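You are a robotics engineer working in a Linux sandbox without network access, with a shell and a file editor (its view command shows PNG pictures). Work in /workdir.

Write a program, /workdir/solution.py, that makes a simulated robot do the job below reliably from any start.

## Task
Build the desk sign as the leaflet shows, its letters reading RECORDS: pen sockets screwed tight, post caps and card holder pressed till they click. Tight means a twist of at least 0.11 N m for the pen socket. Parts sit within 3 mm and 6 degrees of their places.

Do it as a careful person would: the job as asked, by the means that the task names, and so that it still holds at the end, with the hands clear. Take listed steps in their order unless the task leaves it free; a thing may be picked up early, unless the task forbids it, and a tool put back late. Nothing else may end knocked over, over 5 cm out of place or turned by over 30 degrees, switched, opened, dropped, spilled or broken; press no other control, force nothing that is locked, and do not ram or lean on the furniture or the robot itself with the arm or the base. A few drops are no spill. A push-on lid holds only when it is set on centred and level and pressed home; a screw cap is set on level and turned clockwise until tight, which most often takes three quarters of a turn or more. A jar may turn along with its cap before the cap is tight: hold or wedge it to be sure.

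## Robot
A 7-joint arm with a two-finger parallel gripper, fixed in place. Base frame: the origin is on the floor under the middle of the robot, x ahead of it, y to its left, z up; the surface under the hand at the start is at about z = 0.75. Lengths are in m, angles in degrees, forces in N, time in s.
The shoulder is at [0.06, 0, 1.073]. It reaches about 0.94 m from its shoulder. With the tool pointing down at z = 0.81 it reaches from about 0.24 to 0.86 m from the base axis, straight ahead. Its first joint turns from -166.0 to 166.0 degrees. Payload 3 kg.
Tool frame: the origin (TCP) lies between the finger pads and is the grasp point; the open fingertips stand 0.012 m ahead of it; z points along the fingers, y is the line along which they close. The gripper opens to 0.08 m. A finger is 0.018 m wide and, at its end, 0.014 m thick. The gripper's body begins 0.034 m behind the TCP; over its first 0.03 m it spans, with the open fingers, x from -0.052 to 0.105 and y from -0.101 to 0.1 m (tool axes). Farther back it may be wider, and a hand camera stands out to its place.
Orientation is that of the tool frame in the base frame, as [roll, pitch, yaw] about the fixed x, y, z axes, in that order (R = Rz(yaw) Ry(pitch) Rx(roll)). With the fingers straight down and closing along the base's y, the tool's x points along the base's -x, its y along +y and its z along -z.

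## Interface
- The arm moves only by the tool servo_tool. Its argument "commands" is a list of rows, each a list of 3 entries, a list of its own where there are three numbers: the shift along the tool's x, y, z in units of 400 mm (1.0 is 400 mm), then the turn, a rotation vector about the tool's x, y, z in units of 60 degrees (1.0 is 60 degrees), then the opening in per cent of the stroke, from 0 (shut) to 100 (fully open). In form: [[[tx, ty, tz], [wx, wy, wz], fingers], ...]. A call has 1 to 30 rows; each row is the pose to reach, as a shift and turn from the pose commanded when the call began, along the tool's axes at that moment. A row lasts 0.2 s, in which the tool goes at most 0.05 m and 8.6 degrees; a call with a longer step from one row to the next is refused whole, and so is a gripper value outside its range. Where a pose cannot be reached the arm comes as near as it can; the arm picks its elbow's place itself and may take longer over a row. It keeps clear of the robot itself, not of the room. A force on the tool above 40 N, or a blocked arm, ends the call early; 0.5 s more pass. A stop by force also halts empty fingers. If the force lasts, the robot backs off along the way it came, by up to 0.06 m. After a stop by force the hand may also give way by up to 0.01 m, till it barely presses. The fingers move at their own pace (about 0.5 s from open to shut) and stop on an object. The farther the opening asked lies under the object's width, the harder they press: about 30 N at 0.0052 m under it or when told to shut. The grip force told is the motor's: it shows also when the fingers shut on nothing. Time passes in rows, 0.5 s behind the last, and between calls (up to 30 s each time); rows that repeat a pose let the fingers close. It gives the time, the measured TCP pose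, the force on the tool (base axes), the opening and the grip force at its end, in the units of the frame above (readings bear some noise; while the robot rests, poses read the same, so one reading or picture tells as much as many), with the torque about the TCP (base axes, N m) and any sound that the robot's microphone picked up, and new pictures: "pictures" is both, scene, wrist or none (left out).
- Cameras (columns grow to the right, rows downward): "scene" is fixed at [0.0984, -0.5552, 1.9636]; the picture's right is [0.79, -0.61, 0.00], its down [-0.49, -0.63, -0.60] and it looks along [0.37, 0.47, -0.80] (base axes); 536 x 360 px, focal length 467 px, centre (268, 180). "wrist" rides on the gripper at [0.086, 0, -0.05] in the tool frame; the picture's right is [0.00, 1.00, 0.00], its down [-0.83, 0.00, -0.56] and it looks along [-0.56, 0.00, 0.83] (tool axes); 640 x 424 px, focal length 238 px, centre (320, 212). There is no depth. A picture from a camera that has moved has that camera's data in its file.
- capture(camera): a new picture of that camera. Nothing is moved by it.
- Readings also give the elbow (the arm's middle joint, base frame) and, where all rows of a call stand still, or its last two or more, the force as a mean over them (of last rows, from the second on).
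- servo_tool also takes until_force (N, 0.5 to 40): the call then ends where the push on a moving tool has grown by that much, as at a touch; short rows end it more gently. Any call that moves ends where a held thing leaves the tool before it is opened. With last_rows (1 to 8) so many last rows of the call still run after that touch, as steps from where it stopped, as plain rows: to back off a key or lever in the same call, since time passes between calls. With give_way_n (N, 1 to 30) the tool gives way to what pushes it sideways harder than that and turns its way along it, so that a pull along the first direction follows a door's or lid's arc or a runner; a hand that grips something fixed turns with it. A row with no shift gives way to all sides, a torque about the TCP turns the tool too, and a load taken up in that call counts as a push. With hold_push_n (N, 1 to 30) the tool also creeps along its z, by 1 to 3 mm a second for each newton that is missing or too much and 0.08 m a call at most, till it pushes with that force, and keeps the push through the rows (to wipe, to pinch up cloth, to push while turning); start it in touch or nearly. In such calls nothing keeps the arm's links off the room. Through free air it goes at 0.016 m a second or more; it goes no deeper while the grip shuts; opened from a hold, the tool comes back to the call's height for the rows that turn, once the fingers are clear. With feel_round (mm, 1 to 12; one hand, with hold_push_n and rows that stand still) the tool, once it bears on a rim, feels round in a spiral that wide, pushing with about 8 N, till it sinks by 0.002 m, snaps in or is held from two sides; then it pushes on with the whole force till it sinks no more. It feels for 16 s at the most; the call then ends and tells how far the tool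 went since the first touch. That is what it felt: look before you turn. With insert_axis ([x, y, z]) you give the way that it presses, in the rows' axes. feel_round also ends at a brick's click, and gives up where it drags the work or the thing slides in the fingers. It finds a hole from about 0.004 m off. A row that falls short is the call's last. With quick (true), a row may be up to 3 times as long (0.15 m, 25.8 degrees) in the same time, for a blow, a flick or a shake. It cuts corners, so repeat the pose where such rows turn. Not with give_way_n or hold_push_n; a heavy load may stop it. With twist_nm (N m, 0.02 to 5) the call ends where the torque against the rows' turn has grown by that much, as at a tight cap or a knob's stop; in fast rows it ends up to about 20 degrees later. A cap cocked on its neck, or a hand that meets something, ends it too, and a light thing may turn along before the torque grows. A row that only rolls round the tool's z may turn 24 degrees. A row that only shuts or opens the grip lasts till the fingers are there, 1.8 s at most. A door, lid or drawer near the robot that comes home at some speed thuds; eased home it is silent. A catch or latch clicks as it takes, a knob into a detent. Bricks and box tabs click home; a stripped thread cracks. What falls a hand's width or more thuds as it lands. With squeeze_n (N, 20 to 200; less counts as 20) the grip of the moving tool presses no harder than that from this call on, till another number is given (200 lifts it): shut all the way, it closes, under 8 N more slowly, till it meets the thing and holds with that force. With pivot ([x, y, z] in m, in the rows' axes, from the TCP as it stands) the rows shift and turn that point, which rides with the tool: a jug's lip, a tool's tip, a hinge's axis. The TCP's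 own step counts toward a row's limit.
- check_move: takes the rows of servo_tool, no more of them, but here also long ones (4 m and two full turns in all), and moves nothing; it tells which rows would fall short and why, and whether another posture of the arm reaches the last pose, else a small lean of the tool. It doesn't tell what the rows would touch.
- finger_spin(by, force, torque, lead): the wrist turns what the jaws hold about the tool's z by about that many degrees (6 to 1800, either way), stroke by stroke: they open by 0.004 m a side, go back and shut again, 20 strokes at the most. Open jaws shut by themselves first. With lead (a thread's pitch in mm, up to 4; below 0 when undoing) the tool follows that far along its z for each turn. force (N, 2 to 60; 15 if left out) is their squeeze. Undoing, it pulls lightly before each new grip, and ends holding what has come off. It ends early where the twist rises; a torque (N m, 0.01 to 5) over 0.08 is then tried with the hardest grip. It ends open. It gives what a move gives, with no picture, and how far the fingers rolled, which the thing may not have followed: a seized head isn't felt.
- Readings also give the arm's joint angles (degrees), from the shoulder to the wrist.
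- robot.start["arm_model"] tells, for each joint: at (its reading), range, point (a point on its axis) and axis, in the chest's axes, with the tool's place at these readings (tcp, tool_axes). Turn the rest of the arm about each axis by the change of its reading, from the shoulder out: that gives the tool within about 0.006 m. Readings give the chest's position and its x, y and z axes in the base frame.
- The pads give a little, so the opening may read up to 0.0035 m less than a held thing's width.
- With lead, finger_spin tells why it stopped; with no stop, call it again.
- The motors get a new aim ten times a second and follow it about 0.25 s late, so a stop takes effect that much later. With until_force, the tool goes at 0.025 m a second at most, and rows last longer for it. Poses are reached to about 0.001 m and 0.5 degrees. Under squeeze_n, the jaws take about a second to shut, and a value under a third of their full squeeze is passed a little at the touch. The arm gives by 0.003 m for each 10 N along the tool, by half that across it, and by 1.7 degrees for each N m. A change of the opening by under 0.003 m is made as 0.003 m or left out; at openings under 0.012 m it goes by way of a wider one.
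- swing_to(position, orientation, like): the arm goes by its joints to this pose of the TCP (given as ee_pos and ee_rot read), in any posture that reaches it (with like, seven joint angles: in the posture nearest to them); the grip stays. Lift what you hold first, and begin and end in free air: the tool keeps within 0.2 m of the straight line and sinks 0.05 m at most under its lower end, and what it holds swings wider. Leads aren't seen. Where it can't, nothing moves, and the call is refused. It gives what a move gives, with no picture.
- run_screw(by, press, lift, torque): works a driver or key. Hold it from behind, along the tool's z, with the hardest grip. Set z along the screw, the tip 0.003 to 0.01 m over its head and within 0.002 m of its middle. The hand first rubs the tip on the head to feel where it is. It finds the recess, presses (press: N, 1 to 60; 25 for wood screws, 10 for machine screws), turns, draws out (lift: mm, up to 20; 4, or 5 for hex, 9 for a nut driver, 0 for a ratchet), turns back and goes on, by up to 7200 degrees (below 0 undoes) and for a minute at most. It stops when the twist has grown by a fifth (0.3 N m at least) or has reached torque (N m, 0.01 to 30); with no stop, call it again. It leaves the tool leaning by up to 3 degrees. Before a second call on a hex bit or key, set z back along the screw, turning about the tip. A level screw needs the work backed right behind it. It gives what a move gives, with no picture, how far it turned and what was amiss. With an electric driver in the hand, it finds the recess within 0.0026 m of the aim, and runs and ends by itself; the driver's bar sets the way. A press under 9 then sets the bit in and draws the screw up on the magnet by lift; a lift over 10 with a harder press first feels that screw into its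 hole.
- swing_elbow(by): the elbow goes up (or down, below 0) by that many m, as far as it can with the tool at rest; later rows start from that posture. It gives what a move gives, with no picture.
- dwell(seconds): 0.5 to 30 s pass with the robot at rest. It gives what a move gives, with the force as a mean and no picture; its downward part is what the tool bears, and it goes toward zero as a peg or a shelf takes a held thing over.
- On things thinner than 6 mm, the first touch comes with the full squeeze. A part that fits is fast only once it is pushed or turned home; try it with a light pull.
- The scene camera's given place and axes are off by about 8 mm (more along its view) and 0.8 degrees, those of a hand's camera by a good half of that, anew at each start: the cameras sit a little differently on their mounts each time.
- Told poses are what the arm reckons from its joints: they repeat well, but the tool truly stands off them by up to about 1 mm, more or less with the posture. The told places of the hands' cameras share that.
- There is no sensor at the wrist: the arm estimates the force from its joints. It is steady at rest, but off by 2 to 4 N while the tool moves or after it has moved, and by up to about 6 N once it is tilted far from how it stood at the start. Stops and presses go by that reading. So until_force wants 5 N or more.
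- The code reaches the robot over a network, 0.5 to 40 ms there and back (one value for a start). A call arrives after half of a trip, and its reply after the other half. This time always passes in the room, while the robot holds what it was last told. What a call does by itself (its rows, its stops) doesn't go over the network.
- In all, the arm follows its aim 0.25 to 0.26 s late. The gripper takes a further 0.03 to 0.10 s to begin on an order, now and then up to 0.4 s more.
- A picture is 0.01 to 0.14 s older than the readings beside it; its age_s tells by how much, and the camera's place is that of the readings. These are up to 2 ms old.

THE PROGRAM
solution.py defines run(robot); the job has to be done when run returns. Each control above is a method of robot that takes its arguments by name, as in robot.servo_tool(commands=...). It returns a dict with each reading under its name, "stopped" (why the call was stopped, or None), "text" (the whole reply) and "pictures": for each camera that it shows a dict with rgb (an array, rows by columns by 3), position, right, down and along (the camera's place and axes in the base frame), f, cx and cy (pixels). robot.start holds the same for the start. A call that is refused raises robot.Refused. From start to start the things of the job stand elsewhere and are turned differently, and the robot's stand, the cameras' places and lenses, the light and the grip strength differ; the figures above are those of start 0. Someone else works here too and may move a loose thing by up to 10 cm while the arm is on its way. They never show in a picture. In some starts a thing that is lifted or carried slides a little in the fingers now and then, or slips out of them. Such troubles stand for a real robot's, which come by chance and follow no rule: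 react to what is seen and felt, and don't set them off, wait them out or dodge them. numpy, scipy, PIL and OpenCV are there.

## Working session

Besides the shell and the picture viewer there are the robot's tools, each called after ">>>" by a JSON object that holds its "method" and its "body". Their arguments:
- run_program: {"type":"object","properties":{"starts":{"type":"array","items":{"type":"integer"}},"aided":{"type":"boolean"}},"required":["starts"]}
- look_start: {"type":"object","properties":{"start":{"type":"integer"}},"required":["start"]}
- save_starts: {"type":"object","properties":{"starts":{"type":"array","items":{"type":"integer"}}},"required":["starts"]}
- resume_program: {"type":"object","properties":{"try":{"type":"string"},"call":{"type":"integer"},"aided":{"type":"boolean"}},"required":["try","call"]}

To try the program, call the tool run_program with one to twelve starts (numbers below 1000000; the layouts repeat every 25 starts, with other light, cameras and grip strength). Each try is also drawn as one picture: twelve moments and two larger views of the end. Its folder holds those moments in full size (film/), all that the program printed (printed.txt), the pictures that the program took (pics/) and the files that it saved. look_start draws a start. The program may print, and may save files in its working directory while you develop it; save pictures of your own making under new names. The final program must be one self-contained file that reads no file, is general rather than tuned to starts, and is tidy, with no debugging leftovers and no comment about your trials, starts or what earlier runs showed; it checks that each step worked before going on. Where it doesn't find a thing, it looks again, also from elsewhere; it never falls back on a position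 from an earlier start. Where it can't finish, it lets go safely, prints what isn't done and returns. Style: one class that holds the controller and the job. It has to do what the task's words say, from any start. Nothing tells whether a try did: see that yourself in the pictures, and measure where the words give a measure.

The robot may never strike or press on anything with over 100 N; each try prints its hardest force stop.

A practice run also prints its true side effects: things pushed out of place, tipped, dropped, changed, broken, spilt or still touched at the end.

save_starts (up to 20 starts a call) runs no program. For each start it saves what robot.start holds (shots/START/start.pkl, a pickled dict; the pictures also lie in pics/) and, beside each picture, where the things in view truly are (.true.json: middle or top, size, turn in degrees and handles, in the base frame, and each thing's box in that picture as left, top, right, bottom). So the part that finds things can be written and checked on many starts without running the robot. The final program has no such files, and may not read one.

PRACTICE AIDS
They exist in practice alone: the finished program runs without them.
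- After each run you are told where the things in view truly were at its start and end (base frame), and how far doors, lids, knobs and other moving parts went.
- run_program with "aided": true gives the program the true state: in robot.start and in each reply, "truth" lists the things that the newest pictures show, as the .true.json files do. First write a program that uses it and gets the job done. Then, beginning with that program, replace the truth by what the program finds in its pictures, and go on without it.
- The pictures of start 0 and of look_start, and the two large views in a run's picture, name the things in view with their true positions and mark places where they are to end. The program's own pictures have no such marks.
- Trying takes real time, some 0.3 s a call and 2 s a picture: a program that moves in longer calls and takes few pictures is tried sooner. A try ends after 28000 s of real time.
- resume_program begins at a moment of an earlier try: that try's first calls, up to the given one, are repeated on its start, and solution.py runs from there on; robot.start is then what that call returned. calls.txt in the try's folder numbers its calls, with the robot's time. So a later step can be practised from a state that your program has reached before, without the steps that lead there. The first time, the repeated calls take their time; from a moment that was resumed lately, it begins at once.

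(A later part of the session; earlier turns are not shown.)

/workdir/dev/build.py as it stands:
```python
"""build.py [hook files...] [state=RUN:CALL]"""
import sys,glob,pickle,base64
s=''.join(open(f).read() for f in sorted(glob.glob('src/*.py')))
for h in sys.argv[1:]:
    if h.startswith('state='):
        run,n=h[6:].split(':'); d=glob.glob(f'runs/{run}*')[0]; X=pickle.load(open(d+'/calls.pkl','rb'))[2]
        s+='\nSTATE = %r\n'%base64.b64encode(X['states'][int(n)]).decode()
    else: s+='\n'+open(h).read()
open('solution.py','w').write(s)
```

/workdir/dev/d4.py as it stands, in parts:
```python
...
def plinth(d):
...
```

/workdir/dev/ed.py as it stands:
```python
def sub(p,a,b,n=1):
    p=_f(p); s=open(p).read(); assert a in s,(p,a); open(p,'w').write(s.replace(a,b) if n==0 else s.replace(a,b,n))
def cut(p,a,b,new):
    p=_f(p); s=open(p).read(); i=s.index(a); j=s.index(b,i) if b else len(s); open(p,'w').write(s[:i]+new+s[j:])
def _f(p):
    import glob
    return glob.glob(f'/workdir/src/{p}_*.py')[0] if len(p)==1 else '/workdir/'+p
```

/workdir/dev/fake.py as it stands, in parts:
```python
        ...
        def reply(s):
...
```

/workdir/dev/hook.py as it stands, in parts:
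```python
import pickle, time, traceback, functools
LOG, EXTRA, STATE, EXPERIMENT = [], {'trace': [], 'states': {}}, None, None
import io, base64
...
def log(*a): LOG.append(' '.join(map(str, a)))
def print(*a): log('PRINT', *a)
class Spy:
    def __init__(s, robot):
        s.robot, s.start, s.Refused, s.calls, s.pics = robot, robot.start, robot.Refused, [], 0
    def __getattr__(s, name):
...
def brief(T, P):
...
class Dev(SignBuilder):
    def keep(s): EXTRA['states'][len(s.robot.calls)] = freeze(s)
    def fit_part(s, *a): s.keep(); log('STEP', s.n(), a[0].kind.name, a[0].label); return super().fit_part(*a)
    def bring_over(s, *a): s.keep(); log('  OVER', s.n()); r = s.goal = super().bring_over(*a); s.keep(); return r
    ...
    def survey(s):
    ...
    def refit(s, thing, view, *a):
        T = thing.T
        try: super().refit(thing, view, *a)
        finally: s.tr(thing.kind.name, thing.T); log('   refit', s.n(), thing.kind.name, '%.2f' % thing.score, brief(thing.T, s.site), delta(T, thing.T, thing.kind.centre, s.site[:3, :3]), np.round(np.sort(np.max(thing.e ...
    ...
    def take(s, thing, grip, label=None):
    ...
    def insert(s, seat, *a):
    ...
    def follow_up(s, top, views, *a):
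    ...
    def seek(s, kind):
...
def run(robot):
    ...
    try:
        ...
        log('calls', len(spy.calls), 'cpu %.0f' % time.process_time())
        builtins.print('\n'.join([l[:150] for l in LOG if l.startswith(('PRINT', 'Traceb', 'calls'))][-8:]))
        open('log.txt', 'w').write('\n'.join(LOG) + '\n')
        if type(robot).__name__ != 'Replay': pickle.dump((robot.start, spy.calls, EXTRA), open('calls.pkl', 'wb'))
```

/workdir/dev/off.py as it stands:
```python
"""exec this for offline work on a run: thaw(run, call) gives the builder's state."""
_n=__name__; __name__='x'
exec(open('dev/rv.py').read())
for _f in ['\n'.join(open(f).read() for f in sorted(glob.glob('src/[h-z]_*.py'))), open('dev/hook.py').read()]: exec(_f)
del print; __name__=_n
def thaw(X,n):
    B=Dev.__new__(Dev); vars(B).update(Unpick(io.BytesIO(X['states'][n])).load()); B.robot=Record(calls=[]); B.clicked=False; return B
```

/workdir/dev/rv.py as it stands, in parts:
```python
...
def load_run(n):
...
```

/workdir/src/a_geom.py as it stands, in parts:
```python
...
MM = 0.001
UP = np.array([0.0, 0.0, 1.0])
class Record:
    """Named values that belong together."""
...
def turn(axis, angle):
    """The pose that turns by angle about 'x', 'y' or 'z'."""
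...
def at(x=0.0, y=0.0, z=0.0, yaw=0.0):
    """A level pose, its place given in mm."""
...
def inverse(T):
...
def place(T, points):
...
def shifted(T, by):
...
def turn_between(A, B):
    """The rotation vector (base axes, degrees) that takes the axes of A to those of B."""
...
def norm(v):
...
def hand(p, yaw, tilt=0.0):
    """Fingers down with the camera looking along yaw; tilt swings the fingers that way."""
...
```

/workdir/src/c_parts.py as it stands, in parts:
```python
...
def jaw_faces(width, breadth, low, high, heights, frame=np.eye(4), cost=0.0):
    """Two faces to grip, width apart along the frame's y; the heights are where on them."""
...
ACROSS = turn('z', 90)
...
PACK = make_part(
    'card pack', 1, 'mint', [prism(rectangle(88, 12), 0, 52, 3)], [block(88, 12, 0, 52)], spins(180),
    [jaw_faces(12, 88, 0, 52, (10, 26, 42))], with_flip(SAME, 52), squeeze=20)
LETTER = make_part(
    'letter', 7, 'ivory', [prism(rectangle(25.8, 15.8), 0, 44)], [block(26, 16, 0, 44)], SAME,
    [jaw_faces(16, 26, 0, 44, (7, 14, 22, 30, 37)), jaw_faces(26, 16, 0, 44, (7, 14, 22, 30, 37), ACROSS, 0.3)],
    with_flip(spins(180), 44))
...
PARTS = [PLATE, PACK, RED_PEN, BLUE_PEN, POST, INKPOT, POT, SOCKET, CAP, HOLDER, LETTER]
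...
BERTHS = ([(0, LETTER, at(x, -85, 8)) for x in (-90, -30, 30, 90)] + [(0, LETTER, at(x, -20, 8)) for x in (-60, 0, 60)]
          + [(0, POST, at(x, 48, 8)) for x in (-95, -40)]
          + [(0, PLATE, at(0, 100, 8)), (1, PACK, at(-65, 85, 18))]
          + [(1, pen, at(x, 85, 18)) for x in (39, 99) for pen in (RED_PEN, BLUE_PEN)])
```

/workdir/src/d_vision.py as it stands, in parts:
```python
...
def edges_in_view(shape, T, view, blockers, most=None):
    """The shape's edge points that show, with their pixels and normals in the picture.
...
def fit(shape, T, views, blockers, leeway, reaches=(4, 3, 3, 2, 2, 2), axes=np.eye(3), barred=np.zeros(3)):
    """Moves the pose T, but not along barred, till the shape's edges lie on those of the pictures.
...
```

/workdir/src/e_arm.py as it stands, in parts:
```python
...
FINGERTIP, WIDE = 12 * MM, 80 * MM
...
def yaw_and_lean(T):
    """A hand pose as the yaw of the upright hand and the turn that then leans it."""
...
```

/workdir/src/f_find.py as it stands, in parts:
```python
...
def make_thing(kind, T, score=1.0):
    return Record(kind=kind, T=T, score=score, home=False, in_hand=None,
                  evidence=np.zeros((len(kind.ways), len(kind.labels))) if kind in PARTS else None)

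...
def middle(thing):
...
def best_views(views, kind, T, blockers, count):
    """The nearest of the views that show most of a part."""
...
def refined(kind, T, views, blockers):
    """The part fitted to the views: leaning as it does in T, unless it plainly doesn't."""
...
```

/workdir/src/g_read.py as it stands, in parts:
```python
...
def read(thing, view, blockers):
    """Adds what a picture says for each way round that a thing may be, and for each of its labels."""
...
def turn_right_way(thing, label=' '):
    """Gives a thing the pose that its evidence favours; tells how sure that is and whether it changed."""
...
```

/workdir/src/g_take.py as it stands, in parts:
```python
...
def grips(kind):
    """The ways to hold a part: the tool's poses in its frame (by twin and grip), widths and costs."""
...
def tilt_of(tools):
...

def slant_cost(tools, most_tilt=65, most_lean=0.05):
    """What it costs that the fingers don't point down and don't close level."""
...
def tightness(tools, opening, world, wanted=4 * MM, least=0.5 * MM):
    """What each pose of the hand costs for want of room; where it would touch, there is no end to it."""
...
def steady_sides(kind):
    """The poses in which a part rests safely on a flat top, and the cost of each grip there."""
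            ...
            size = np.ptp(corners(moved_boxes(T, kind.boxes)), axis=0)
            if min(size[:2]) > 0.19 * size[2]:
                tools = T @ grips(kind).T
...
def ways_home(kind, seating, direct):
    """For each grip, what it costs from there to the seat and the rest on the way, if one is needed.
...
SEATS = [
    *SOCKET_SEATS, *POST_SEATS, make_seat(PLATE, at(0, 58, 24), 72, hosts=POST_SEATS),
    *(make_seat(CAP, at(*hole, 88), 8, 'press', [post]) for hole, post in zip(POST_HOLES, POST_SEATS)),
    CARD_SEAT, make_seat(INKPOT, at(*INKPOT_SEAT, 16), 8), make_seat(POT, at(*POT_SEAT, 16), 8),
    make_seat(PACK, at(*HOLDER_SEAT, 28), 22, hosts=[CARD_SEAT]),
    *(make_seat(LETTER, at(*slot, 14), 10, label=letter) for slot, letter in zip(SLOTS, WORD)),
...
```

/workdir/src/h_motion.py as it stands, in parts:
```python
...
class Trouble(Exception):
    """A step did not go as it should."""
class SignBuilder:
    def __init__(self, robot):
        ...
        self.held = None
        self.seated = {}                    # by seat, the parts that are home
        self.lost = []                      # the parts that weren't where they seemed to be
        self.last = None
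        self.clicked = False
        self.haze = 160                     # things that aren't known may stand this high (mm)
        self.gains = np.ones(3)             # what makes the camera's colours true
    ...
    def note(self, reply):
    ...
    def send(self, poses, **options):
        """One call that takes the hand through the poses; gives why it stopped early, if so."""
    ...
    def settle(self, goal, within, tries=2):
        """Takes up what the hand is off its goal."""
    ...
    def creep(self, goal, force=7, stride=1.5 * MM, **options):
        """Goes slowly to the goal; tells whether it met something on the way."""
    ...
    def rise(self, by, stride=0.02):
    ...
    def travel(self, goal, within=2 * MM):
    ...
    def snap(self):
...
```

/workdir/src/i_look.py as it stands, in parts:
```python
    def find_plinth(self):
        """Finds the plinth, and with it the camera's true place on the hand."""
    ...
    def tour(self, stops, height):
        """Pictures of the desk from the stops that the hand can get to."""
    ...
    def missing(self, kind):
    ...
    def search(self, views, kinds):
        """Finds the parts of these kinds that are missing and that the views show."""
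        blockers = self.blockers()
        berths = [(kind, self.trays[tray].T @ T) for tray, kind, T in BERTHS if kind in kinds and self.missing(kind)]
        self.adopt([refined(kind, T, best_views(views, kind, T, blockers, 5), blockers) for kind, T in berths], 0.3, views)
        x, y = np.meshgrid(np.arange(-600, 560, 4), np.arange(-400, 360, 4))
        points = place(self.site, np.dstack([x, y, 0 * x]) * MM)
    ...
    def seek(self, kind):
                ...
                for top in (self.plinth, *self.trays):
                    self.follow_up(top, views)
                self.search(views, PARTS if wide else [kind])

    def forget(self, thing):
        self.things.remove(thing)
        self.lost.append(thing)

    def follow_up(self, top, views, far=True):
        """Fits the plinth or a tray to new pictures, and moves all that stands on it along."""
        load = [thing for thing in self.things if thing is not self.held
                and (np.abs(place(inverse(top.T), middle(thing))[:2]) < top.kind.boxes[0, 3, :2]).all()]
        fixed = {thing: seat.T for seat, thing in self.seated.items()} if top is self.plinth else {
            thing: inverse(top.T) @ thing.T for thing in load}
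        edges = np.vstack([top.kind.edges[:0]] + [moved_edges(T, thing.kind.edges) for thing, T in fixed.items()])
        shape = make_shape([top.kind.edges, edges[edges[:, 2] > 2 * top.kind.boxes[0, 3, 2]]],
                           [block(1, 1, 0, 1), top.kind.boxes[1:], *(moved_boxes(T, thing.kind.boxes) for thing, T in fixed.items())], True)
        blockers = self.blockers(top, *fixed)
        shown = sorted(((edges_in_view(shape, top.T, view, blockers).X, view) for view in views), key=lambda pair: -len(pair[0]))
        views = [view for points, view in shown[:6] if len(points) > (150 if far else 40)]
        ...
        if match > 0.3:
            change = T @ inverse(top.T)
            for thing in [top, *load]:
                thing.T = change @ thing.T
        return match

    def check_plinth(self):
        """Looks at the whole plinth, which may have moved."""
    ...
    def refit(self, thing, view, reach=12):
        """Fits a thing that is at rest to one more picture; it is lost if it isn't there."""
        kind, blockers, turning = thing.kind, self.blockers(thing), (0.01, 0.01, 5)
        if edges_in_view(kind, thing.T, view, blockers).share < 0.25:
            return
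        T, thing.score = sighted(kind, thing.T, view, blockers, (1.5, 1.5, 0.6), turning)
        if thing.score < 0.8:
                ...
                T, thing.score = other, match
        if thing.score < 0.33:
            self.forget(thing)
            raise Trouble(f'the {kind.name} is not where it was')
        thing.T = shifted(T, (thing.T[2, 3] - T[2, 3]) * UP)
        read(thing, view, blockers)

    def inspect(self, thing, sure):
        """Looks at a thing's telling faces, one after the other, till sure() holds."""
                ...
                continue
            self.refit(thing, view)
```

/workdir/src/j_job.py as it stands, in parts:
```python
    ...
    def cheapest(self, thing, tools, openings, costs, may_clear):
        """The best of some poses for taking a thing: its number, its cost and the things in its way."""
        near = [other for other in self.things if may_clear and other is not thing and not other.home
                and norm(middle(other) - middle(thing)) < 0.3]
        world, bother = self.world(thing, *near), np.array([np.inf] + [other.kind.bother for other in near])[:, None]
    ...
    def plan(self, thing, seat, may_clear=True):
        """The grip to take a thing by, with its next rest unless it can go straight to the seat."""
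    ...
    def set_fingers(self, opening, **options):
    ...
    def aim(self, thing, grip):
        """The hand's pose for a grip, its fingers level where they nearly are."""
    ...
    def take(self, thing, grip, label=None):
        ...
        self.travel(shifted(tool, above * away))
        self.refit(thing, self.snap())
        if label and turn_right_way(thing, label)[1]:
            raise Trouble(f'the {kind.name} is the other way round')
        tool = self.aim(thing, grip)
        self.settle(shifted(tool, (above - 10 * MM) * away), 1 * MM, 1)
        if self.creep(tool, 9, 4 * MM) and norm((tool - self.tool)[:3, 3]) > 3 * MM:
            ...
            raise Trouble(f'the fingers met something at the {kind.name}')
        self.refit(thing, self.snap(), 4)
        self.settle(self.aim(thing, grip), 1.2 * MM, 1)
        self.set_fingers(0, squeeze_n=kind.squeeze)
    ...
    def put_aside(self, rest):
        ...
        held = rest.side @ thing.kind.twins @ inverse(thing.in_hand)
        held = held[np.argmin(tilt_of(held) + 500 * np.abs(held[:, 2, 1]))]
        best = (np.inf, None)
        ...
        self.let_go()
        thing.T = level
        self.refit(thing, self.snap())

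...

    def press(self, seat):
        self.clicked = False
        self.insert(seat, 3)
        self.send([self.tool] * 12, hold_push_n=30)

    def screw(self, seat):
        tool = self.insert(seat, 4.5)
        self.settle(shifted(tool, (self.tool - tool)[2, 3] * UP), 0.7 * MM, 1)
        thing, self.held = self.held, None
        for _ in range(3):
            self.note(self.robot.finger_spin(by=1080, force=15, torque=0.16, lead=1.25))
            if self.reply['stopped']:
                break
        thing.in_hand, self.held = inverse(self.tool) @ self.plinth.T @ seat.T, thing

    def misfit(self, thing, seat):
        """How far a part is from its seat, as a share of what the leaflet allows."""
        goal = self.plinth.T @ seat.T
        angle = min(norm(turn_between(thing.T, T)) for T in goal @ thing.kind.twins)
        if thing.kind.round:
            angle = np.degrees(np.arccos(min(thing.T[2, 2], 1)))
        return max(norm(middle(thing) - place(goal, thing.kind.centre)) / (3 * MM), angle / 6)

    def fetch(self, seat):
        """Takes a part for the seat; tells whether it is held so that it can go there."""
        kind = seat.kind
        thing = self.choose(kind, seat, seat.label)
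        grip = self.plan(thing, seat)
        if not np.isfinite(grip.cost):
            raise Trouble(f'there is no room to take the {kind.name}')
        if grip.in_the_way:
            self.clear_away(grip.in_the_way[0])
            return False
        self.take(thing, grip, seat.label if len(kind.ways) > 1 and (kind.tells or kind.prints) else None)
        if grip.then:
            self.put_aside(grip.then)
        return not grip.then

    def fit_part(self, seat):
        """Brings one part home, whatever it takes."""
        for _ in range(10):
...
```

View /workdir/v/a.png

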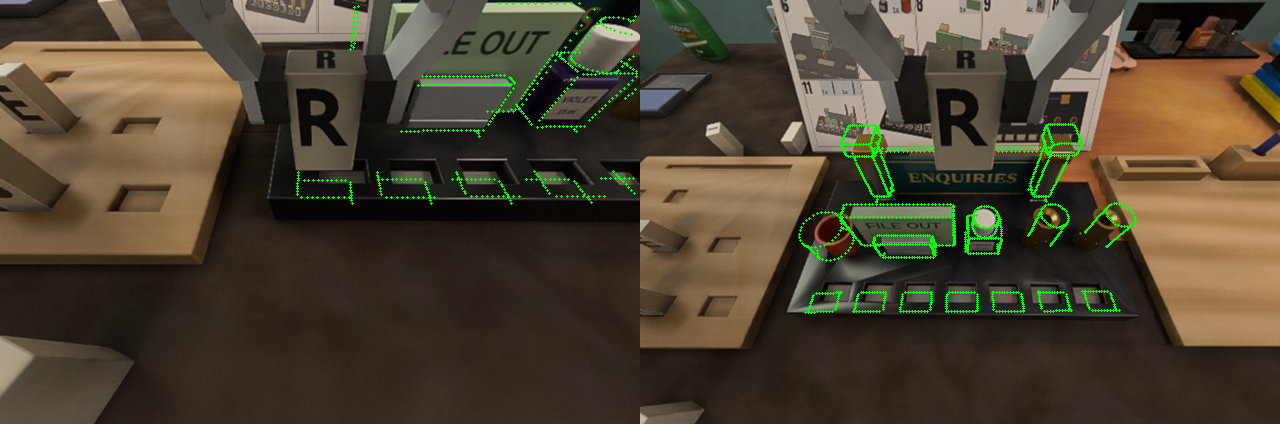

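```bash
cd /workdir && cat > /tmp/t2.py <<'EOF'
exec(open('dev/off.py').read())
start,calls,X=load_run('016')
for n in (0,63,109,126,146): print(n,np.linalg.svd(thaw(X,n).plinth.T[:3,:3])[1])
EOF
python /tmp/t2.py; cat > /tmp/e.py <<'EOF'
exec(open('dev/ed.py').read())
sub('i','''            change = T @ inverse(top.T)
            for thing in [top, *load]:
                thing.T = change @ thing.T
''','''            for thing in load:
                thing.T = T @ inverse(top.T) @ thing.T
            top.T = T
''')
EOF
python /tmp/e.py
```

```text
0 [1.00000001 1.00000001 1.        ]
63 [1.00000589 1.0000043  1.00000172]
109 [1.00143244 1.0010447  1.00041872]
126 [1.01296603 1.0094417  1.00377477]
146 [1.12293327 1.08825623 1.03449042]
```

```bash
cd /workdir && sed -n '1,2p;263,265p;408,410p' runs/016_start1/calls.txt | cut -c1-120; cat > /tmp/e.py <<'EOF'
exec(open('dev/ed.py').read())
sub('dev/build.py',"""        s+='\\nSTATE = %r\\n'%""","""        s+='\\nOFFSET = %d\\n'%(int(n)+(263 if run.startswith('016') else 0))
        s+='\\nSTATE = %r\\n'%""")
sub('dev/hook.py',"LOG, EXTRA, STATE, EXPERIMENT = [], {'trace': [], 'states': {}}, None, None","LOG, EXTRA, STATE, EXPERIMENT, OFFSET = [], {'trace': [], 'states': {}}, None, None, 0")
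sub('dev/hook.py',"robot.Refused, [], 0","robot.Refused, [('skip', {}, {'pictures': {}})] * OFFSET, 0")
EOF
python /tmp/e.py; cat > dev/x3.py <<'EOF'
def EXPERIMENT(B):
    B.plinth.T = B.site @ at(-0.3, -1.6, 0, -0.7)
    for seat, thing in B.seated.items(): thing.T = B.plinth.T @ seat.T
    B.check_plinth()
    B.build()
EOF
python dev/build.py dev/hook.py dev/x3.py state=016:146
```

```text
1 2.4 s servo_tool
2 3.7 s servo_tool
263 594.8 s capture
264 600.1 s servo_tool
265 601.6 s servo_tool
408 822.5 s servo_tool
409 822.5 s capture
410 826.3 s servo_tool
```

>>> {"method": "resume_program", "body": {"try": "016_start1", "call": 409}}

```text
start 1: the program ran to its end; ended at 833 s after 1 calls; force stops 0; side effects: none; picture: runs/017_start1/film.png
truly, at the start (base frame, m): sign plinth middle [0.585, 0.01, 0.766], turned -90.0 degrees; letter block middle [0.759, 0.263, 0.763], turned 0.0 degrees; letter block middle [0.58, 0.335, 0.78], turned -90.0 degrees; letter block middle [0.426, 0.234, 0.772], turned 160.0 degrees; letter block middle [0.515, 0.425, 0.78], turned -90.0 degrees; letter block middle [0.58, 0.275, 0.78], turned -90.0 degrees; letter block middle [0.741, 0.355, 0.772], turned -154.0 degrees; letter block middle [0.515, 0.305, 0.78], turned -90.0 degrees; grooved post middle [0.648, 0.43, 0.802], turned -90.0 degrees; grooved post middle [0.648, 0.375, 0.802], turned -90.0 degrees; name plate middle [0.7, 0.335, 0.788], turned -90.0 degrees; red desk pen middle [0.684, -0.413, 0.834], turned -90.0 degrees; blue desk pen middle [0.685, -0.353, 0.834], turned -90.0 degrees; clip pot middle [0.514, -0.189, 0.781], turned -147.0 degrees; card pack middle [0.685, -0.25, 0.794], turned -90.0 degrees; violet inkpot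 middle [0.563, -0.347, 0.791], turned -48.0 degrees
truly, at the end (base frame, m): sign plinth middle [0.583, 0.009, 0.766], turned -91.0 degrees; letter block middle [0.759, 0.263, 0.763], turned 0.0 degrees; letter block middle [0.579, 0.335, 0.78], turned -90.0 degrees; letter block middle [0.426, 0.234, 0.772], turned 160.0 degrees; letter block middle [0.515, 0.425, 0.78], turned -90.0 degrees; letter block middle [0.579, 0.275, 0.78], turned -90.0 degrees; letter block middle [0.741, 0.355, 0.772], turned -154.0 degrees; letter block middle [0.514, 0.305, 0.78], turned -90.0 degrees; grooved post middle [0.642, 0.099, 0.802], turned -91.0 degrees; grooved post middle [0.64, -0.082, 0.802], turned 90.0 degrees; name plate middle [0.641, 0.008, 0.804], turned -91.0 degrees; red desk pen middle [0.684, -0.413, 0.834], turned -90.0 degrees; blue desk pen middle [0.685, -0.353, 0.834], turned -90.0 degrees; clip pot middle [0.578, 0.135, 0.783], turned -147.0 degrees; card pack middle [0.685, -0.25, 0.794], turned -90.0 degrees; violet inkpot middle [0.577, -0.011, 0.793], turned -90.0 degrees
Traceback (most recent call last):
  File "solution.py", line 1894, in run
    (EXPERIMENT or Dev.build)(B)
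    ~~~~~~~~~~~~~~~~~~~~~~~~~^^^
  File "s
calls 410 cpu 0
```

```bash
cd /workdir; tail -22 runs/017_start1/log.txt | cut -c1-200; tail -3 runs/017_start1/calls.txt; wc -l runs/016_start1/calls.txt; sed -n '386,400p' runs/017_start1/calls.txt | tr '\n' ';'
```

```text
    (EXPERIMENT or Dev.build)(B)
    ~~~~~~~~~~~~~~~~~~~~~~~~~^^^
  File "solution.py", line 1907, in EXPERIMENT
    B.check_plinth()
    ~~~~~~~~~~~~~~^^
  File "solution.py", line 1457, in check_plinth
    views = [self.look_near(self.plinth.T, (0, -20, 20), (0, -110, 250), yaw=front, tilt=0)]
             ~~~~~~~~~~~~~~^^^^^^^^^^^^^^^^^^^^^^^^^^^^^^^^^^^^^^^^^^^^^^^^^^^^^^^^^^^^^^^^
  File "solution.py", line 1306, in look_near
    return self.look_at(place(frame, np.array(point) * MM), place(frame, np.array(eye) * MM), **how)
           ~~~~~~~~~~~~^^^^^^^^^^^^^^^^^^^^^^^^^^^^^^^^^^^^^^^^^^^^^^^^^^^^^^^^^^^^^^^^^^^^^^^^^^^^^
  File "solution.py", line 1301, in look_at
    self.travel(tools[best[1]], 6 * MM)
    ~~~~~~~~~~~^^^^^^^^^^^^^^^^^^^^^^^^
  File "solution.py", line 1241, in travel
    self.follow_path(path[:top + 1])
    ~~~~~~~~~~~~~~~~^^^^^^^^^^^^^^^^
  File "solution.py", line 1167, in follow_path
    raise Trouble('the arm fell short')
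<run_path>.Trouble: the arm fell short

calls 410 cpu 0
408 828.5 s servo_tool
409 828.5 s capture
410 832.5 s servo_tool
574 runs/016_start1/calls.txt
386 793.0 s servo_tool;387 794.2 s servo_tool;388 795.7 s servo_tool;389 795.7 s capture;390 801.2 s servo_tool;391 803.5 s servo_tool;392 804.5 s servo_tool;393 804.5 s capture;394 805.5 s servo_tool;395 806.6 s servo_tool;396 806.6 s capture;397 808.4 s servo_tool;398 810.0 s servo_tool;399 815.2 s servo_tool;400 817.4 s servo_tool;
```

View /workdir/runs/017_start1/film.png

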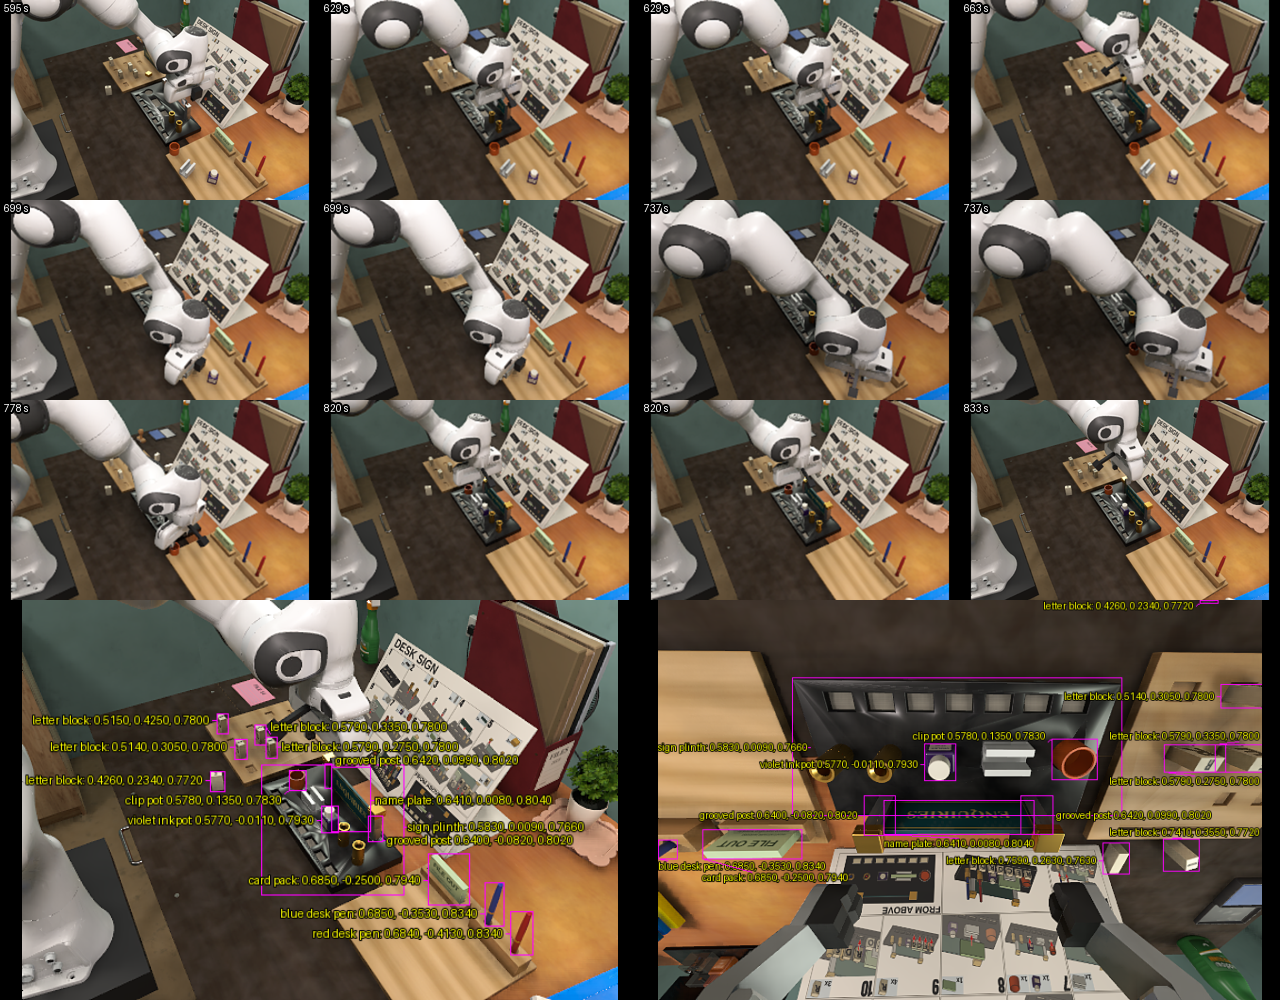

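```bash
cd /workdir && cat dev/t6.py dev/fake.py dev/data.py dev/cache_things.py; ls v/*.pkl | head -30 | tr '\n' ' '; ls runs | head -40 | tr '\n' ' '
```

```text
import sys,time,pickle
exec(open('solution.py').read())
import types; M=types.SimpleNamespace(**globals()); exec(open('dev/fake.py').read())
KIND={k.name:k for k in PARTS}
import warnings; warnings.simplefilter('ignore')
for s in map(int,sys.argv[1:]):
    B=SignBuilder(make(M,s)); c=pickle.load(open(f'v/things{s}.pkl','rb')); P=B.plinth=c['P']
    B.fixtures=[make_thing(k,T) for k,T in zip((PLINTH,LETTER_TRAY,FITTINGS_TRAY,LEAFLET),c['fx'])]; B.things=[make_thing(KIND[n],T,sc) for n,T,sc in c['things']]
    seat=B.seat; L=[(SOCKET,seat(P@at(*u,22),11,most_tilt=1)) for u in STUDS]+[(POST,seat(P@at(*h,8,y),14)) for h,y in zip(POST_HOLES,(0,180))]+[(PLATE,seat(P@at(0,58,22),74))]+[(CAP,seat(P@at(*h,88),8)) for h in POST_HOLES]+[(HOLDER,seat(P@at(*HOLDER_SEAT,16),6)),(INKPOT,seat(P@at(*INKPOT_SEAT,16),6)),(POT,seat(P@at(*POT_SEAT,16),6)),(PACK,seat(P@at(*HOLDER_SEAT,28),6))]+[(LETTER,seat(P@at(*u,14),8)) for u in SLOTS]+[(k,seat(P@at(*u,38),32,most_tilt=95)) for k,u in zip((RED_PEN,BLUE_PEN),STUDS)]
    for k,se in L:
        t0=time.time(); opts=[(B.plan(t,se),t) for t in B.things if t.kind is k and not t.home and (k is not LETTER or t is [o for o in B.things if o.kind is k and not o.home][0])]
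        if not opts: continue
        g,t=min(opts,key=lambda o:o[0].cost); where='%4.0f %4.0f %3.0f'%tuple(place(inverse(P),middle(t))/MM)
        if not np.isfinite(g.cost): print(s,k.name,where,'NO ROOM',brief(t.T,P))
        elif g.rough or g.in_the_way or g.cost>(14 if k is SOCKET else 6):
            print(s,k.name,where,'cost %.1f open %.0f'%(g.cost,g.opening/MM),'rough' if g.rough else 'aside' if g.then else 'home',brief(t.T@g.T,P)[-20:],[o.kind.name for o in g.in_the_way],'%.0fs'%(time.time()-t0),flush=True)
            for j,o in enumerate(g.in_the_way): o.T=set_down(o.kind,o.T if o.kind.size[2]<.1 else SIDES[1],place(P,[.1*len([x for x in B.things if hasattr(x,'parked')])-.05,-.26,0])); o.parked=1
        t.T=se.T; t.home=True
"""A kinematic stand-in for the robot, to catch plain errors."""
import pickle, numpy as np
def make(M, start):
    class Fake:
        class Refused(Exception): pass
        def __init__(s):
            s.start=pickle.load(open(f'shots/{start}/start.pkl','rb')); s.arm=M.arm_model(s.start); s.q=np.array(s.start['joint angles']); s.gap=.08; s.n=0
            s.T=M.forward(s.arm,s.q[None])[0][0]
        def reply(s):
            s.n+=1
            return {'ee_pos':s.T[:3,3],'ee_rot':M.Rotation.from_matrix(s.T[:3,:3]).as_euler('xyz',degrees=True),'joint angles':s.q,'finger_gap':s.gap,'stopped':None,'time_s':s.n,'text':''}
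        def servo_tool(s,commands,**k):
            P=np.array([s.T@M.pose(np.array(c[0])*.4,M.Rotation.from_rotvec(np.array(c[1])*60,degrees=True).as_matrix()) for c in commands]); assert len(P)<=30
            for a,b in zip([s.T,*P],P): assert M.norm((a-b)[:3,3])<.05 and M.norm(M.turn_between(a,b))<8.6,(a,b)
            s.q=M.follow(s.arm,[s.q],P[:,None])[0][-1,0]; s.T=P[-1]; return s.reply()
        def swing_elbow(s,by): s.q=M.postures(s.arm,[s.T])[0][0]; print('elbow',round(by,3)); return s.reply()
        def capture(s,camera): return {'pictures':{'wrist':s.start['pictures']['wrist']}}
    return Fake()
import sys,pickle,json,glob,time,os
for f in sorted(glob.glob('src/[a-g]_*.py')): exec(compile(open(f).read(),f,'exec'))
from PIL import Image
FILES={int(f.split('start')[1].split('/')[0]):f for f in sorted(glob.glob('runs/00[678]_start*/shots.pkl'))}
STARTS=sorted(FILES)
def truths(S_):
    out={}
    for x in S_:
        for t in x['truth'] or []: out[(t['name'],tuple(t.get('centre',t.get('top'))))]=t
    return [t for t in out.values() if 'size' in t]
def load(s):
    S_=pickle.load(open(FILES[s],'rb')); V=[make_view(x['pic'],x['tool'],0.08) for x in S_]; TR=truths(S_)
    c=f'v/cal_{FILES[s].split("/")[1]}.pkl'
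    if not os.path.exists(c):
        P=[t for t in TR if t['name']=='sign plinth'][0]; T0=pose([*P['centre'][:2],.75])@turn('z',P['yaw'])
        g=grid(14,1); m=pose(V[0].told[:3,:3].T@-g[votes(PLINTH,T0,V[:1],NO_BOXES,g,200).argmax()])
        pickle.dump(fit_mount(PLINTH,T0,[v for v,x in zip(V,S_) if x['tag']!='survey'],m,(10,8,6,5,4,3,2,2,2)),open(c,'wb'))
    P,m=pickle.load(open(c,'rb'))
    for v,x in zip(V,S_): v.T=v.told@m; v.raw=x['pic']['rgb']; v.tag=x['tag']
    return V,P,TR
def crop(v,X,half,size=320,gam=.8,image=None):
    c=project(v,np.array(X)); d=norm(np.array(X)-v.T[:3,3]); h=half*MM*v.f/d; s=size/2/h
    M=np.array([[-s,0,size/2+s*c[0]],[0,-s,size/2+s*c[1]]])
    im=cv2.warpAffine(v.raw if image is None else image,M,(size,size),flags=cv2.INTER_CUBIC).clip(0,255)
    return (255*(im/255)**gam).astype(np.uint8),M
def draw(sh,T,v,size=200,blockers=NO_BOXES,text='',half=None):
    im,M=crop(v,place(T,sh.centre),half or norm(sh.size)/MM*.6,size)
    X,px=edges_in_view(sh,T,v,blockers)[:2]
    for p in px: cv2.circle(im,tuple(np.round(M@[*p,1]).astype(int).tolist()),0 if size<250 else 1,(255,0,255),-1)
    cv2.putText(im,text,(2,12),0,.42,(0,255,255)); return im
def sheet(ims,cols,out='v/a.png'):
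    ims=list(ims)
    while len(ims)%cols: ims.append(np.zeros_like(ims[0]))
    Image.fromarray(np.vstack([np.hstack(ims[k:k+cols]) for k in range(0,len(ims),cols)])).save(out)
src=open('dev/t1.py').read().split("if __name__")[0]; exec(src)
for s in map(int,sys.argv[1:]):
    V,P,TR,fx=scene(s); things,allc,W=find_all(V,P,fx,lambda *a:0)
    pickle.dump(dict(P=P,fx=[t.T for t in fx],gains=V[0].gains,things=[(t.kind.name,t.T,t.score) for t in things]),open(f'v/things{s}.pkl','wb'))
v/cal12.pkl v/cal_006_start0.pkl v/cal_006_start1.pkl v/cal_006_start10.pkl v/cal_006_start11.pkl v/cal_006_start2.pkl v/cal_006_start3.pkl v/cal_006_start4.pkl v/cal_006_start5.pkl v/cal_006_start6.pkl v/cal_006_start7.pkl v/cal_006_start8.pkl v/cal_006_start9.pkl v/cal_007_start13.pkl v/cal_007_start14.pkl v/cal_007_start15.pkl v/cal_007_start17.pkl v/cal_007_start18.pkl v/cal_007_start19.pkl v/cal_007_start20.pkl v/cal_007_start21.pkl v/cal_007_start23.pkl v/cal_007_start24.pkl v/glyphmeans.pkl v/glyphs.pkl v/things0.pkl v/things1.pkl v/things10.pkl v/things11.pkl v/things13.pkl 003_start0 004_start0 005_start0 006_start0 006_start1 006_start10 006_start11 006_start2 006_start3 006_start4 006_start5 006_start6 006_start7 006_start8 006_start9 007_start13 007_start14 007_start15 007_start16 007_start17 007_start18 007_start19 007_start20 007_start21 007_start22 007_start23 007_start24 008_start3 009_start3 010_start3 011_start3 012_start3 013_start14 014_start14 015_start1 015_start7 016_start1 017_start1 
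```

```bash
cd /workdir && cat > /tmp/e.py <<'EOF'
exec(open('dev/ed.py').read())
# state
sub('h','''        self.seated = {}                    # by seat, the parts that are home
''','''        self.seated = {}                    # by seat, the parts that are home
        self.fastened = set()               # the seats where a part was screwed tight or clicked
''')
sub('h','''        self.last = None
        self.clicked = False
''','''        self.last = None                    # the part that was handled last
        self.clicked = False
''')
# looking
sub('i','''        berths = [(kind, self.trays[tray].T @ T) for tray, kind, T in BERTHS if kind in kinds and self.missing(kind)]
        self.adopt([refined(kind, T, best_views(views, kind, T, blockers, 5), blockers) for kind, T in berths], 0.3, views)
''','''        berths = [(kind, self.trays[tray].T @ T) for tray, kind, T in BERTHS]
        berths += [(seat.kind, self.plinth.T @ seat.T) for seat in self.tried if seat not in self.seated]
        self.adopt([refined(kind, T, best_views(views, kind, T, blockers, 5), blockers)
                    for kind, T in berths if kind in kinds and self.missing(kind)], 0.3, views)
''')
sub('h','''        self.fastened = set()''','''        self.tried = []                     # the seats that a part was brought to
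        self.fastened = set()''')
sub('i','''        self.things.remove(thing)
        self.lost.append(thing)
''','''        self.things.remove(thing)
        self.lost.append(thing)
        self.seated = {seat: other for seat, other in self.seated.items() if other is not thing}

    def review(self, views):
        """Forgets the things that the views should show well and don't."""
        fast = [self.seated.get(seat) for seat in self.fastened]
        for thing in [thing for thing in self.things if thing is not self.held and thing not in fast]:
            kind, blockers = thing.kind, self.blockers(thing)
            some = [view for view in best_views(views, kind, thing.T, blockers, 3) if norm(view.T[:3, 3] - middle(thing)) < 0.35
                    and edges_in_view(kind, thing.T, view, blockers).share > 0.6]
            if len(some) > 1 and fit(kind, thing.T, some, blockers, (1, 1, 1, 2, 2, 2), (3, 2, 2))[1] < 0.25:
                self.forget(thing)
''')
sub('i','''                    self.follow_up(top, views)
                self.search(views, PARTS if wide else [kind])''','''                    self.follow_up(top, views)
                self.review(views)
                self.search(views, PARTS)''')
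sub('i','''        if thing.score < 0.33:
            self.forget(thing)
            raise Trouble(f'the {kind.name} is not where it was')
        thing.T = shifted(T, (thing.T[2, 3] - T[2, 3]) * UP)
        read(thing, view, blockers)
''','''        if thing.score > 0.33:
            thing.T = shifted(T, (thing.T[2, 3] - T[2, 3]) * UP)
            read(thing, view, blockers)
        return thing.score > 0.33

    def make_sure_of(self, thing, view, reach=12):
        if not self.refit(thing, view, reach):
            self.forget(thing)
            raise Trouble(f'the {thing.kind.name} is not where it was')
''')
sub('i','''        """Fits a thing that is at rest to one more picture; it is lost if it isn't there."""''','''        """Fits a thing that is at rest to one more picture; tells whether it may be there."""''')
sub('i','''.share < 0.25:
            return
''','''.share < 0.25:
            return True
''')
sub('i','''            self.refit(thing, view)''','''            self.make_sure_of(thing, view)''')
sub('f','''    return Record(kind=kind, T=T, score=score, home=False, in_hand=None,''','''    return Record(kind=kind, T=T, score=score, in_hand=None,''')
sub('j','''other is not thing and not other.home
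''','''other is not thing and other not in self.seated.values()
''')
sub('j','''        self.refit(thing, self.snap())
        if label and turn_right_way(thing, label)[1]:
            raise Trouble(f'the {kind.name} is the other way round')
        tool = self.aim(thing, grip)
''','''        self.make_sure_of(thing, self.snap())
        if label and turn_right_way(thing, label)[1]:
            raise Trouble(f'the {kind.name} is the other way round')
        tool = self.aim(thing, grip)
        if not np.isfinite(tightness(tool[None], grip.opening, world, least=-1.5 * MM)[0]):
            raise Trouble(f'the {kind.name} has moved')
''')
sub('j','''        self.refit(thing, self.snap(), 4)
        self.settle(self.aim(thing, grip), 1.2 * MM, 1)''','''        self.refit(thing, self.snap(), 4)
        self.settle(self.aim(thing, grip), 1.2 * MM, 1)''')
sub('j','''        thing.T = level
        self.refit(thing, self.snap())''','''        thing.T = level
        self.make_sure_of(thing, self.snap())''')
cut('j','    def press(self, seat):',None,'''    def press(self, seat):
        """Sets the held thing on its seat and presses it till it clicks."""
        thing, self.clicked = self.held, False
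        self.insert(seat, 3)
        self.send([self.tool] * 12, hold_push_n=30)
        if not self.clicked:
            self.let_go()
            top = shifted(self.tool, place(self.plinth.T @ seat.T, thing.kind.size * UP) + FINGERTIP * UP - self.tool[:3, 3])
            self.set_fingers(0)
            self.travel(hand(top[:3, 3] + 10 * MM * UP, yaw_and_lean(top)[0]), 1 * MM)
            self.creep(shifted(self.tool, -14 * MM * UP))
            self.send([self.tool] * 12, hold_push_n=30)
            if not self.clicked:
                self.creep(shifted(self.tool, -4 * MM * UP), 12, 0.5 * MM)
            self.rise(0.04)
        if not self.clicked:
            raise Trouble(f'the {thing.kind.name} did not click')
        self.fastened.add(seat)

    def screw(self, seat):
        """Sets the held thing on its stud and turns it till it is tight."""
        thing, tool = self.held, self.insert(seat, 4.5)
        self.settle(shifted(tool, (self.tool - tool)[2, 3] * UP), 0.7 * MM, 1)
        self.held, thing.T, rolled = None, self.plinth.T @ seat.T, 0
        for _ in range(3):
            self.note(self.robot.finger_spin(by=1080, force=15, torque=0.16, lead=1.25))
            rolled += self.reply.get('fingers rolled', 0)
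            if self.reply['stopped']:
                break
        self.opening = self.gap
        self.rise(0.05, 10 * MM)
        self.check_plinth()
        if rolled < 1000 or rolled > 3000:
            self.forget(thing)
            raise Trouble(f'the {thing.kind.name} did not take the thread')
        self.fastened.add(seat)

    def misfit(self, thing, seat):
        """How far a part is from its seat, as a share of what the leaflet allows."""
        goal = self.plinth.T @ seat.T
        angle = min(norm(turn_between(thing.T, T)) for T in goal @ thing.kind.twins)
        if thing.kind.round:
            angle = np.degrees(np.arccos(min(thing.T[2, 2], 1)))
        return max(norm(middle(thing) - place(goal, thing.kind.centre)) / (3 * MM), angle / 6)

    def seat_held(self, seat):
        """Brings the held thing home, lets it go and sees that it sits."""
        thing = self.held
        self.tried += [seat] * (seat not in self.tried)
        getattr(self, seat.how)(seat)
        self.seated[seat] = thing
        if self.held:
            self.let_go()
            view = self.snap()
            self.follow_up(self.plinth, [view], False)
            thing.T = self.plinth.T @ seat.T
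            if not (self.refit(thing, view) and self.misfit(thing, seat) < 1 or seat in self.fastened):
                self.forget(thing)
                raise Trouble(f'the {thing.kind.name} does not seem to sit')

    def work_on(self, seat):
        """Takes a part for the seat and brings it home, or one rest nearer to that."""
        kind, thing = seat.kind, self.choose(seat)
        if seat.how == 'insert' and self.misfit(thing, seat) < 0.8:
            self.seated[seat] = thing
            return
        grip = self.plan(thing, seat)
        if not np.isfinite(grip.cost):
            self.forget(thing)
            raise Trouble(f'there is no room to take the {kind.name}')
        if grip.in_the_way:
            self.clear_away(grip.in_the_way[0])
            return
        self.take(thing, grip, seat.label if len(kind.ways) > 1 and (kind.tells or kind.prints) else None)
        if grip.then:
            self.put_aside(grip.then)
        else:
            self.seat_held(seat)

    def clear_away(self, thing):
        """Moves a loose thing to where it is in nothing's way."""
        grip = self.plan(thing, None, False)
        if not np.isfinite(grip.cost):
            raise Trouble(f'there is no room to take the {thing.kind.name}')
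        self.take(thing, grip)
        self.put_aside(grip.then)

    def loose(self, kind):
        return [thing for thing in self.things if thing.kind is kind and thing not in self.seated.values()]

    def choose(self, seat):
        """A loose part for the seat, known well enough to be taken."""
        kind = seat.kind
        if kind is LETTER or not self.loose(kind) or self.last in self.lost[-1:]:
            self.seek(kind)
        loose = self.loose(kind)
        if not loose:
            raise Trouble(f'no {kind.name} is to be seen')
        if kind is LETTER:
            self.last = self.choose_letter(loose, seat)
            return self.last
        if self.last not in loose:
            self.last = min(loose, key=lambda thing: self.plan(thing, seat).cost if len(loose) > 1 else 0)
        thing = self.last
        if len(kind.ways) > 1 and (kind.tells or kind.prints):
            self.inspect(thing, lambda: turn_right_way(thing)[0] > 0.3)
            turn_right_way(thing)
        return thing

    def choose_letter(self, loose, seat):
        """The block that reads as the seat's letter, with all the open seats in mind."""
        seats = [seat] + [other for other in SEATS if other.kind is LETTER and other not in (seat, *self.seated)]
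        for _ in range(len(loose)):
            worth = np.array([[thing.evidence[:, LETTER.labels.index(other.label)].max() for other in seats] for thing in loose])
            worth[:, 0] = np.where(worth[:, 0] > 1, 1.05, 1) * worth[:, 0]
            rows, columns = linear_sum_assignment(-worth)
            thing = loose[rows[columns.argmin()]]
            if self.last in loose and LETTER.labels[self.last.evidence.max(0).argmax()] == seat.label:
                thing = self.last

            def sure():
                best = thing.evidence.max(0)
                return (turn_right_way(thing, seat.label)[0] > 0.6
                        and best[LETTER.labels.index(seat.label)] > max(np.sort(best)[-2] + 0.6, 1.0))
            self.inspect(thing, sure)
            if sure():
                return thing
        raise Trouble(f'no letter reads {seat.label}')

    def recover(self):
        """Gets the hand empty and clear after some trouble."""
        if self.held:
            thing = self.held
            try:
                self.rise(self.sunk(thing) + 10 * MM, 8 * MM)
                self.put_aside(min(ways_home(thing.kind, np.zeros(len(grips(thing.kind).cost)), False)[2],
                                   key=lambda rest: awkwardness(rest.side @ thing.kind.twins @ inverse(thing.in_hand)).min()))
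            except Trouble as trouble:
                print(trouble)
        if self.held:
            self.creep(shifted(self.tool, -0.3 * UP), stride=4 * MM)
            self.let_go()
            self.forget(thing)
        else:
            self.set_fingers(self.gap + 6 * MM)
            self.rise(0.04)

    def build(self):
        """Works through the leaflet till each part is seen to be home, or a seat has had its tries."""
        tries, reviews = dict.fromkeys(SEATS, 14), 2
        while True:
            seat = next((seat for seat in SEATS if seat not in self.seated), None)
            if not (tries[seat] if seat else reviews):
                return
            try:
                if seat:
                    tries[seat] -= 1
                    self.work_on(seat)
                else:
                    reviews -= 1
                    views = self.tour([((0.6 * x, 0), (x, -130)) for x in (120, 0, -120)], 230)
                    self.follow_up(self.plinth, views)
                    self.review(views)
                    if len(self.seated) == len(SEATS):
                        return
            except Trouble as trouble:
                print(trouble)
                self.recover()

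    def run(self):
        try:
            self.find_plinth()
            self.survey()
            self.build()
        except (Trouble, self.robot.Refused) as trouble:
            print(trouble)
        undone = [f'{seat.kind.name} {seat.label}'.strip() for seat in SEATS if seat not in self.seated]
        print('not done: ' + ', '.join(undone) if undone else 'the sign is built')


def run(robot):
    SignBuilder(robot).run()
''')
sub('j','''        held = held[np.argmin(tilt_of(held) + 500 * np.abs(held[:, 2, 1]))]''','''        held = held[awkwardness(held).argmin()]''')
sub('g_take','','') if 0 else None
sub('src/g_take.py','''def slant_cost(''','''def awkwardness(tools):
    return tilt_of(tools) + 500 * np.abs(tools[..., 2, 1])


def slant_cost(''')
sub('src/g_take.py','if min(size[:2]) > 0.19 * size[2]:','if min(size[:2]) > 0.13 * size[2]:')
sub('c','''    [jaw_faces(12, 88, 0, 52, (10, 26, 42))], with_flip''','''    [jaw_faces(12, 88, 0, 52, (10, 26, 42)), jaw_faces(52, 12, -44, 44, (-32, 0, 32), at(z=26) @ turn('y', 90) @ ACROSS, 3.0)],
    with_flip''')
# hook
sub('dev/hook.py',"def fit_part(s, *a): s.keep(); log('STEP', s.n(), a[0].kind.name, a[0].label); return super().fit_part(*a)","""def work_on(s, seat):
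        s.keep(); log('STEP', s.n(), SEATS.index(seat), seat.kind.name, seat.label); return super().work_on(seat)
    def misfit(s, thing, seat):
        m = super().misfit(thing, seat)
        if m < 3: log('   misfit %.2f' % m)
        return m
    def forget(s, thing): log('  FORGET', s.n(), thing.kind.name, brief(thing.T, s.site)); super().forget(thing)
    def adopt(s, *a):
        k = len(s.things); super().adopt(*a)
        if s.haze < 100:
            for t in s.things[k:]: log('  FOUND', s.n(), t.kind.name, '%.2f' % t.score, brief(t.T, s.site))""")
sub('dev/hook.py',"        try: super().refit(thing, view, *a)","        try: return super().refit(thing, view, *a)")
sub('dev/hook.py',"builtins.print('\\n'.join([l[:150] for l in LOG if l.startswith(('PRINT', 'Traceb', 'calls'))][-8:]))","builtins.print('; '.join([l[:100].replace('PRINT ', '') for l, m in zip(LOG, [0] + LOG) if l.startswith(('PRINT', 'Traceb', 'calls'))][-6:]))")
EOF
python /tmp/e.py; grep -n "\.home" src/*.py; python - <<'EOF'
import glob
for f in sorted(glob.glob('src/[a-g]_*.py')): exec(compile(open(f).read(),f,'exec'))
f=PACK.faces[1].frame; print(np.round(f,3))
for k in PARTS: print(k.name,len(grips(k).cost),[ (np.round(s.T[2,:3]).astype(int).tolist(), round(float((s.cost+grips(k).cost).min()),1)) for s in steady_sides(k)])
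EOF
```

```text
[[ 0.    -0.     1.     0.   ]
 [ 1.     0.     0.     0.   ]
 [-0.     1.     0.     0.026]
 [ 0.     0.     0.     1.   ]]
name plate 42 [([0, 1, 0], inf), ([0, -1, 0], inf)]
card pack 432 [([0, 0, 1], 0.0), ([0, 1, 0], 4.6), ([0, -1, 0], 4.6), ([-1, 0, 0], 1.6), ([1, 0, 0], 1.6), ([0, 0, -1], 0.0)]
red pen 160 [([0, 1, 0], 1.4), ([0, -1, 0], 1.4), ([-1, 0, 0], 1.4), ([1, 0, 0], 1.4)]
blue pen 160 [([0, 1, 0], 1.4), ([0, -1, 0], 1.4), ([-1, 0, 0], 1.4), ([1, 0, 0], 1.4)]
post 1296 [([0, 0, 1], 0.1), ([0, 1, 0], 0.9), ([0, -1, 0], 0.9), ([-1, 0, 0], 0.6), ([1, 0, 0], 0.6), ([0, 0, -1], 0.1)]
inkpot 490 [([0, 0, 1], 0.0), ([0, 1, 0], 0.5), ([0, -1, 0], 0.5), ([-1, 0, 0], 0.0), ([1, 0, 0], 0.0), ([0, 0, -1], 0.0)]
clip pot 280 [([0, 0, 1], 0.0), ([0, 1, 0], 0.2), ([0, -1, 0], 0.2), ([-1, 0, 0], 0.2), ([1, 0, 0], 0.2), ([0, 0, -1], 0.0)]
pen socket 588 [([0, 0, 1], 0.0), ([0, 1, 0], 0.4), ([0, -1, 0], 0.4), ([-1, 0, 0], 0.4), ([1, 0, 0], 0.4), ([0, 0, -1], 0.0)]
post cap 96 [([0, 0, 1], 1.0), ([0, 1, 0], 0.5), ([0, -1, 0], 0.5), ([-1, 0, 0], 0.5), ([1, 0, 0], 0.5), ([0, 0, -1], 1.0)]
card holder 440 [([0, 0, 1], 0.0), ([0, 1, 0], 2.0), ([0, -1, 0], 2.0), ([-1, 0, 0], 0.0), ([1, 0, 0], 0.0), ([0, 0, -1], 0.0)]
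letter 1696 [([0, 0, 1], 0.0), ([0, 1, 0], 0.9), ([0, -1, 0], 0.9), ([-1, 0, 0], 0.0), ([1, 0, 0], 0.0), ([0, 0, -1], 0.0)]
```

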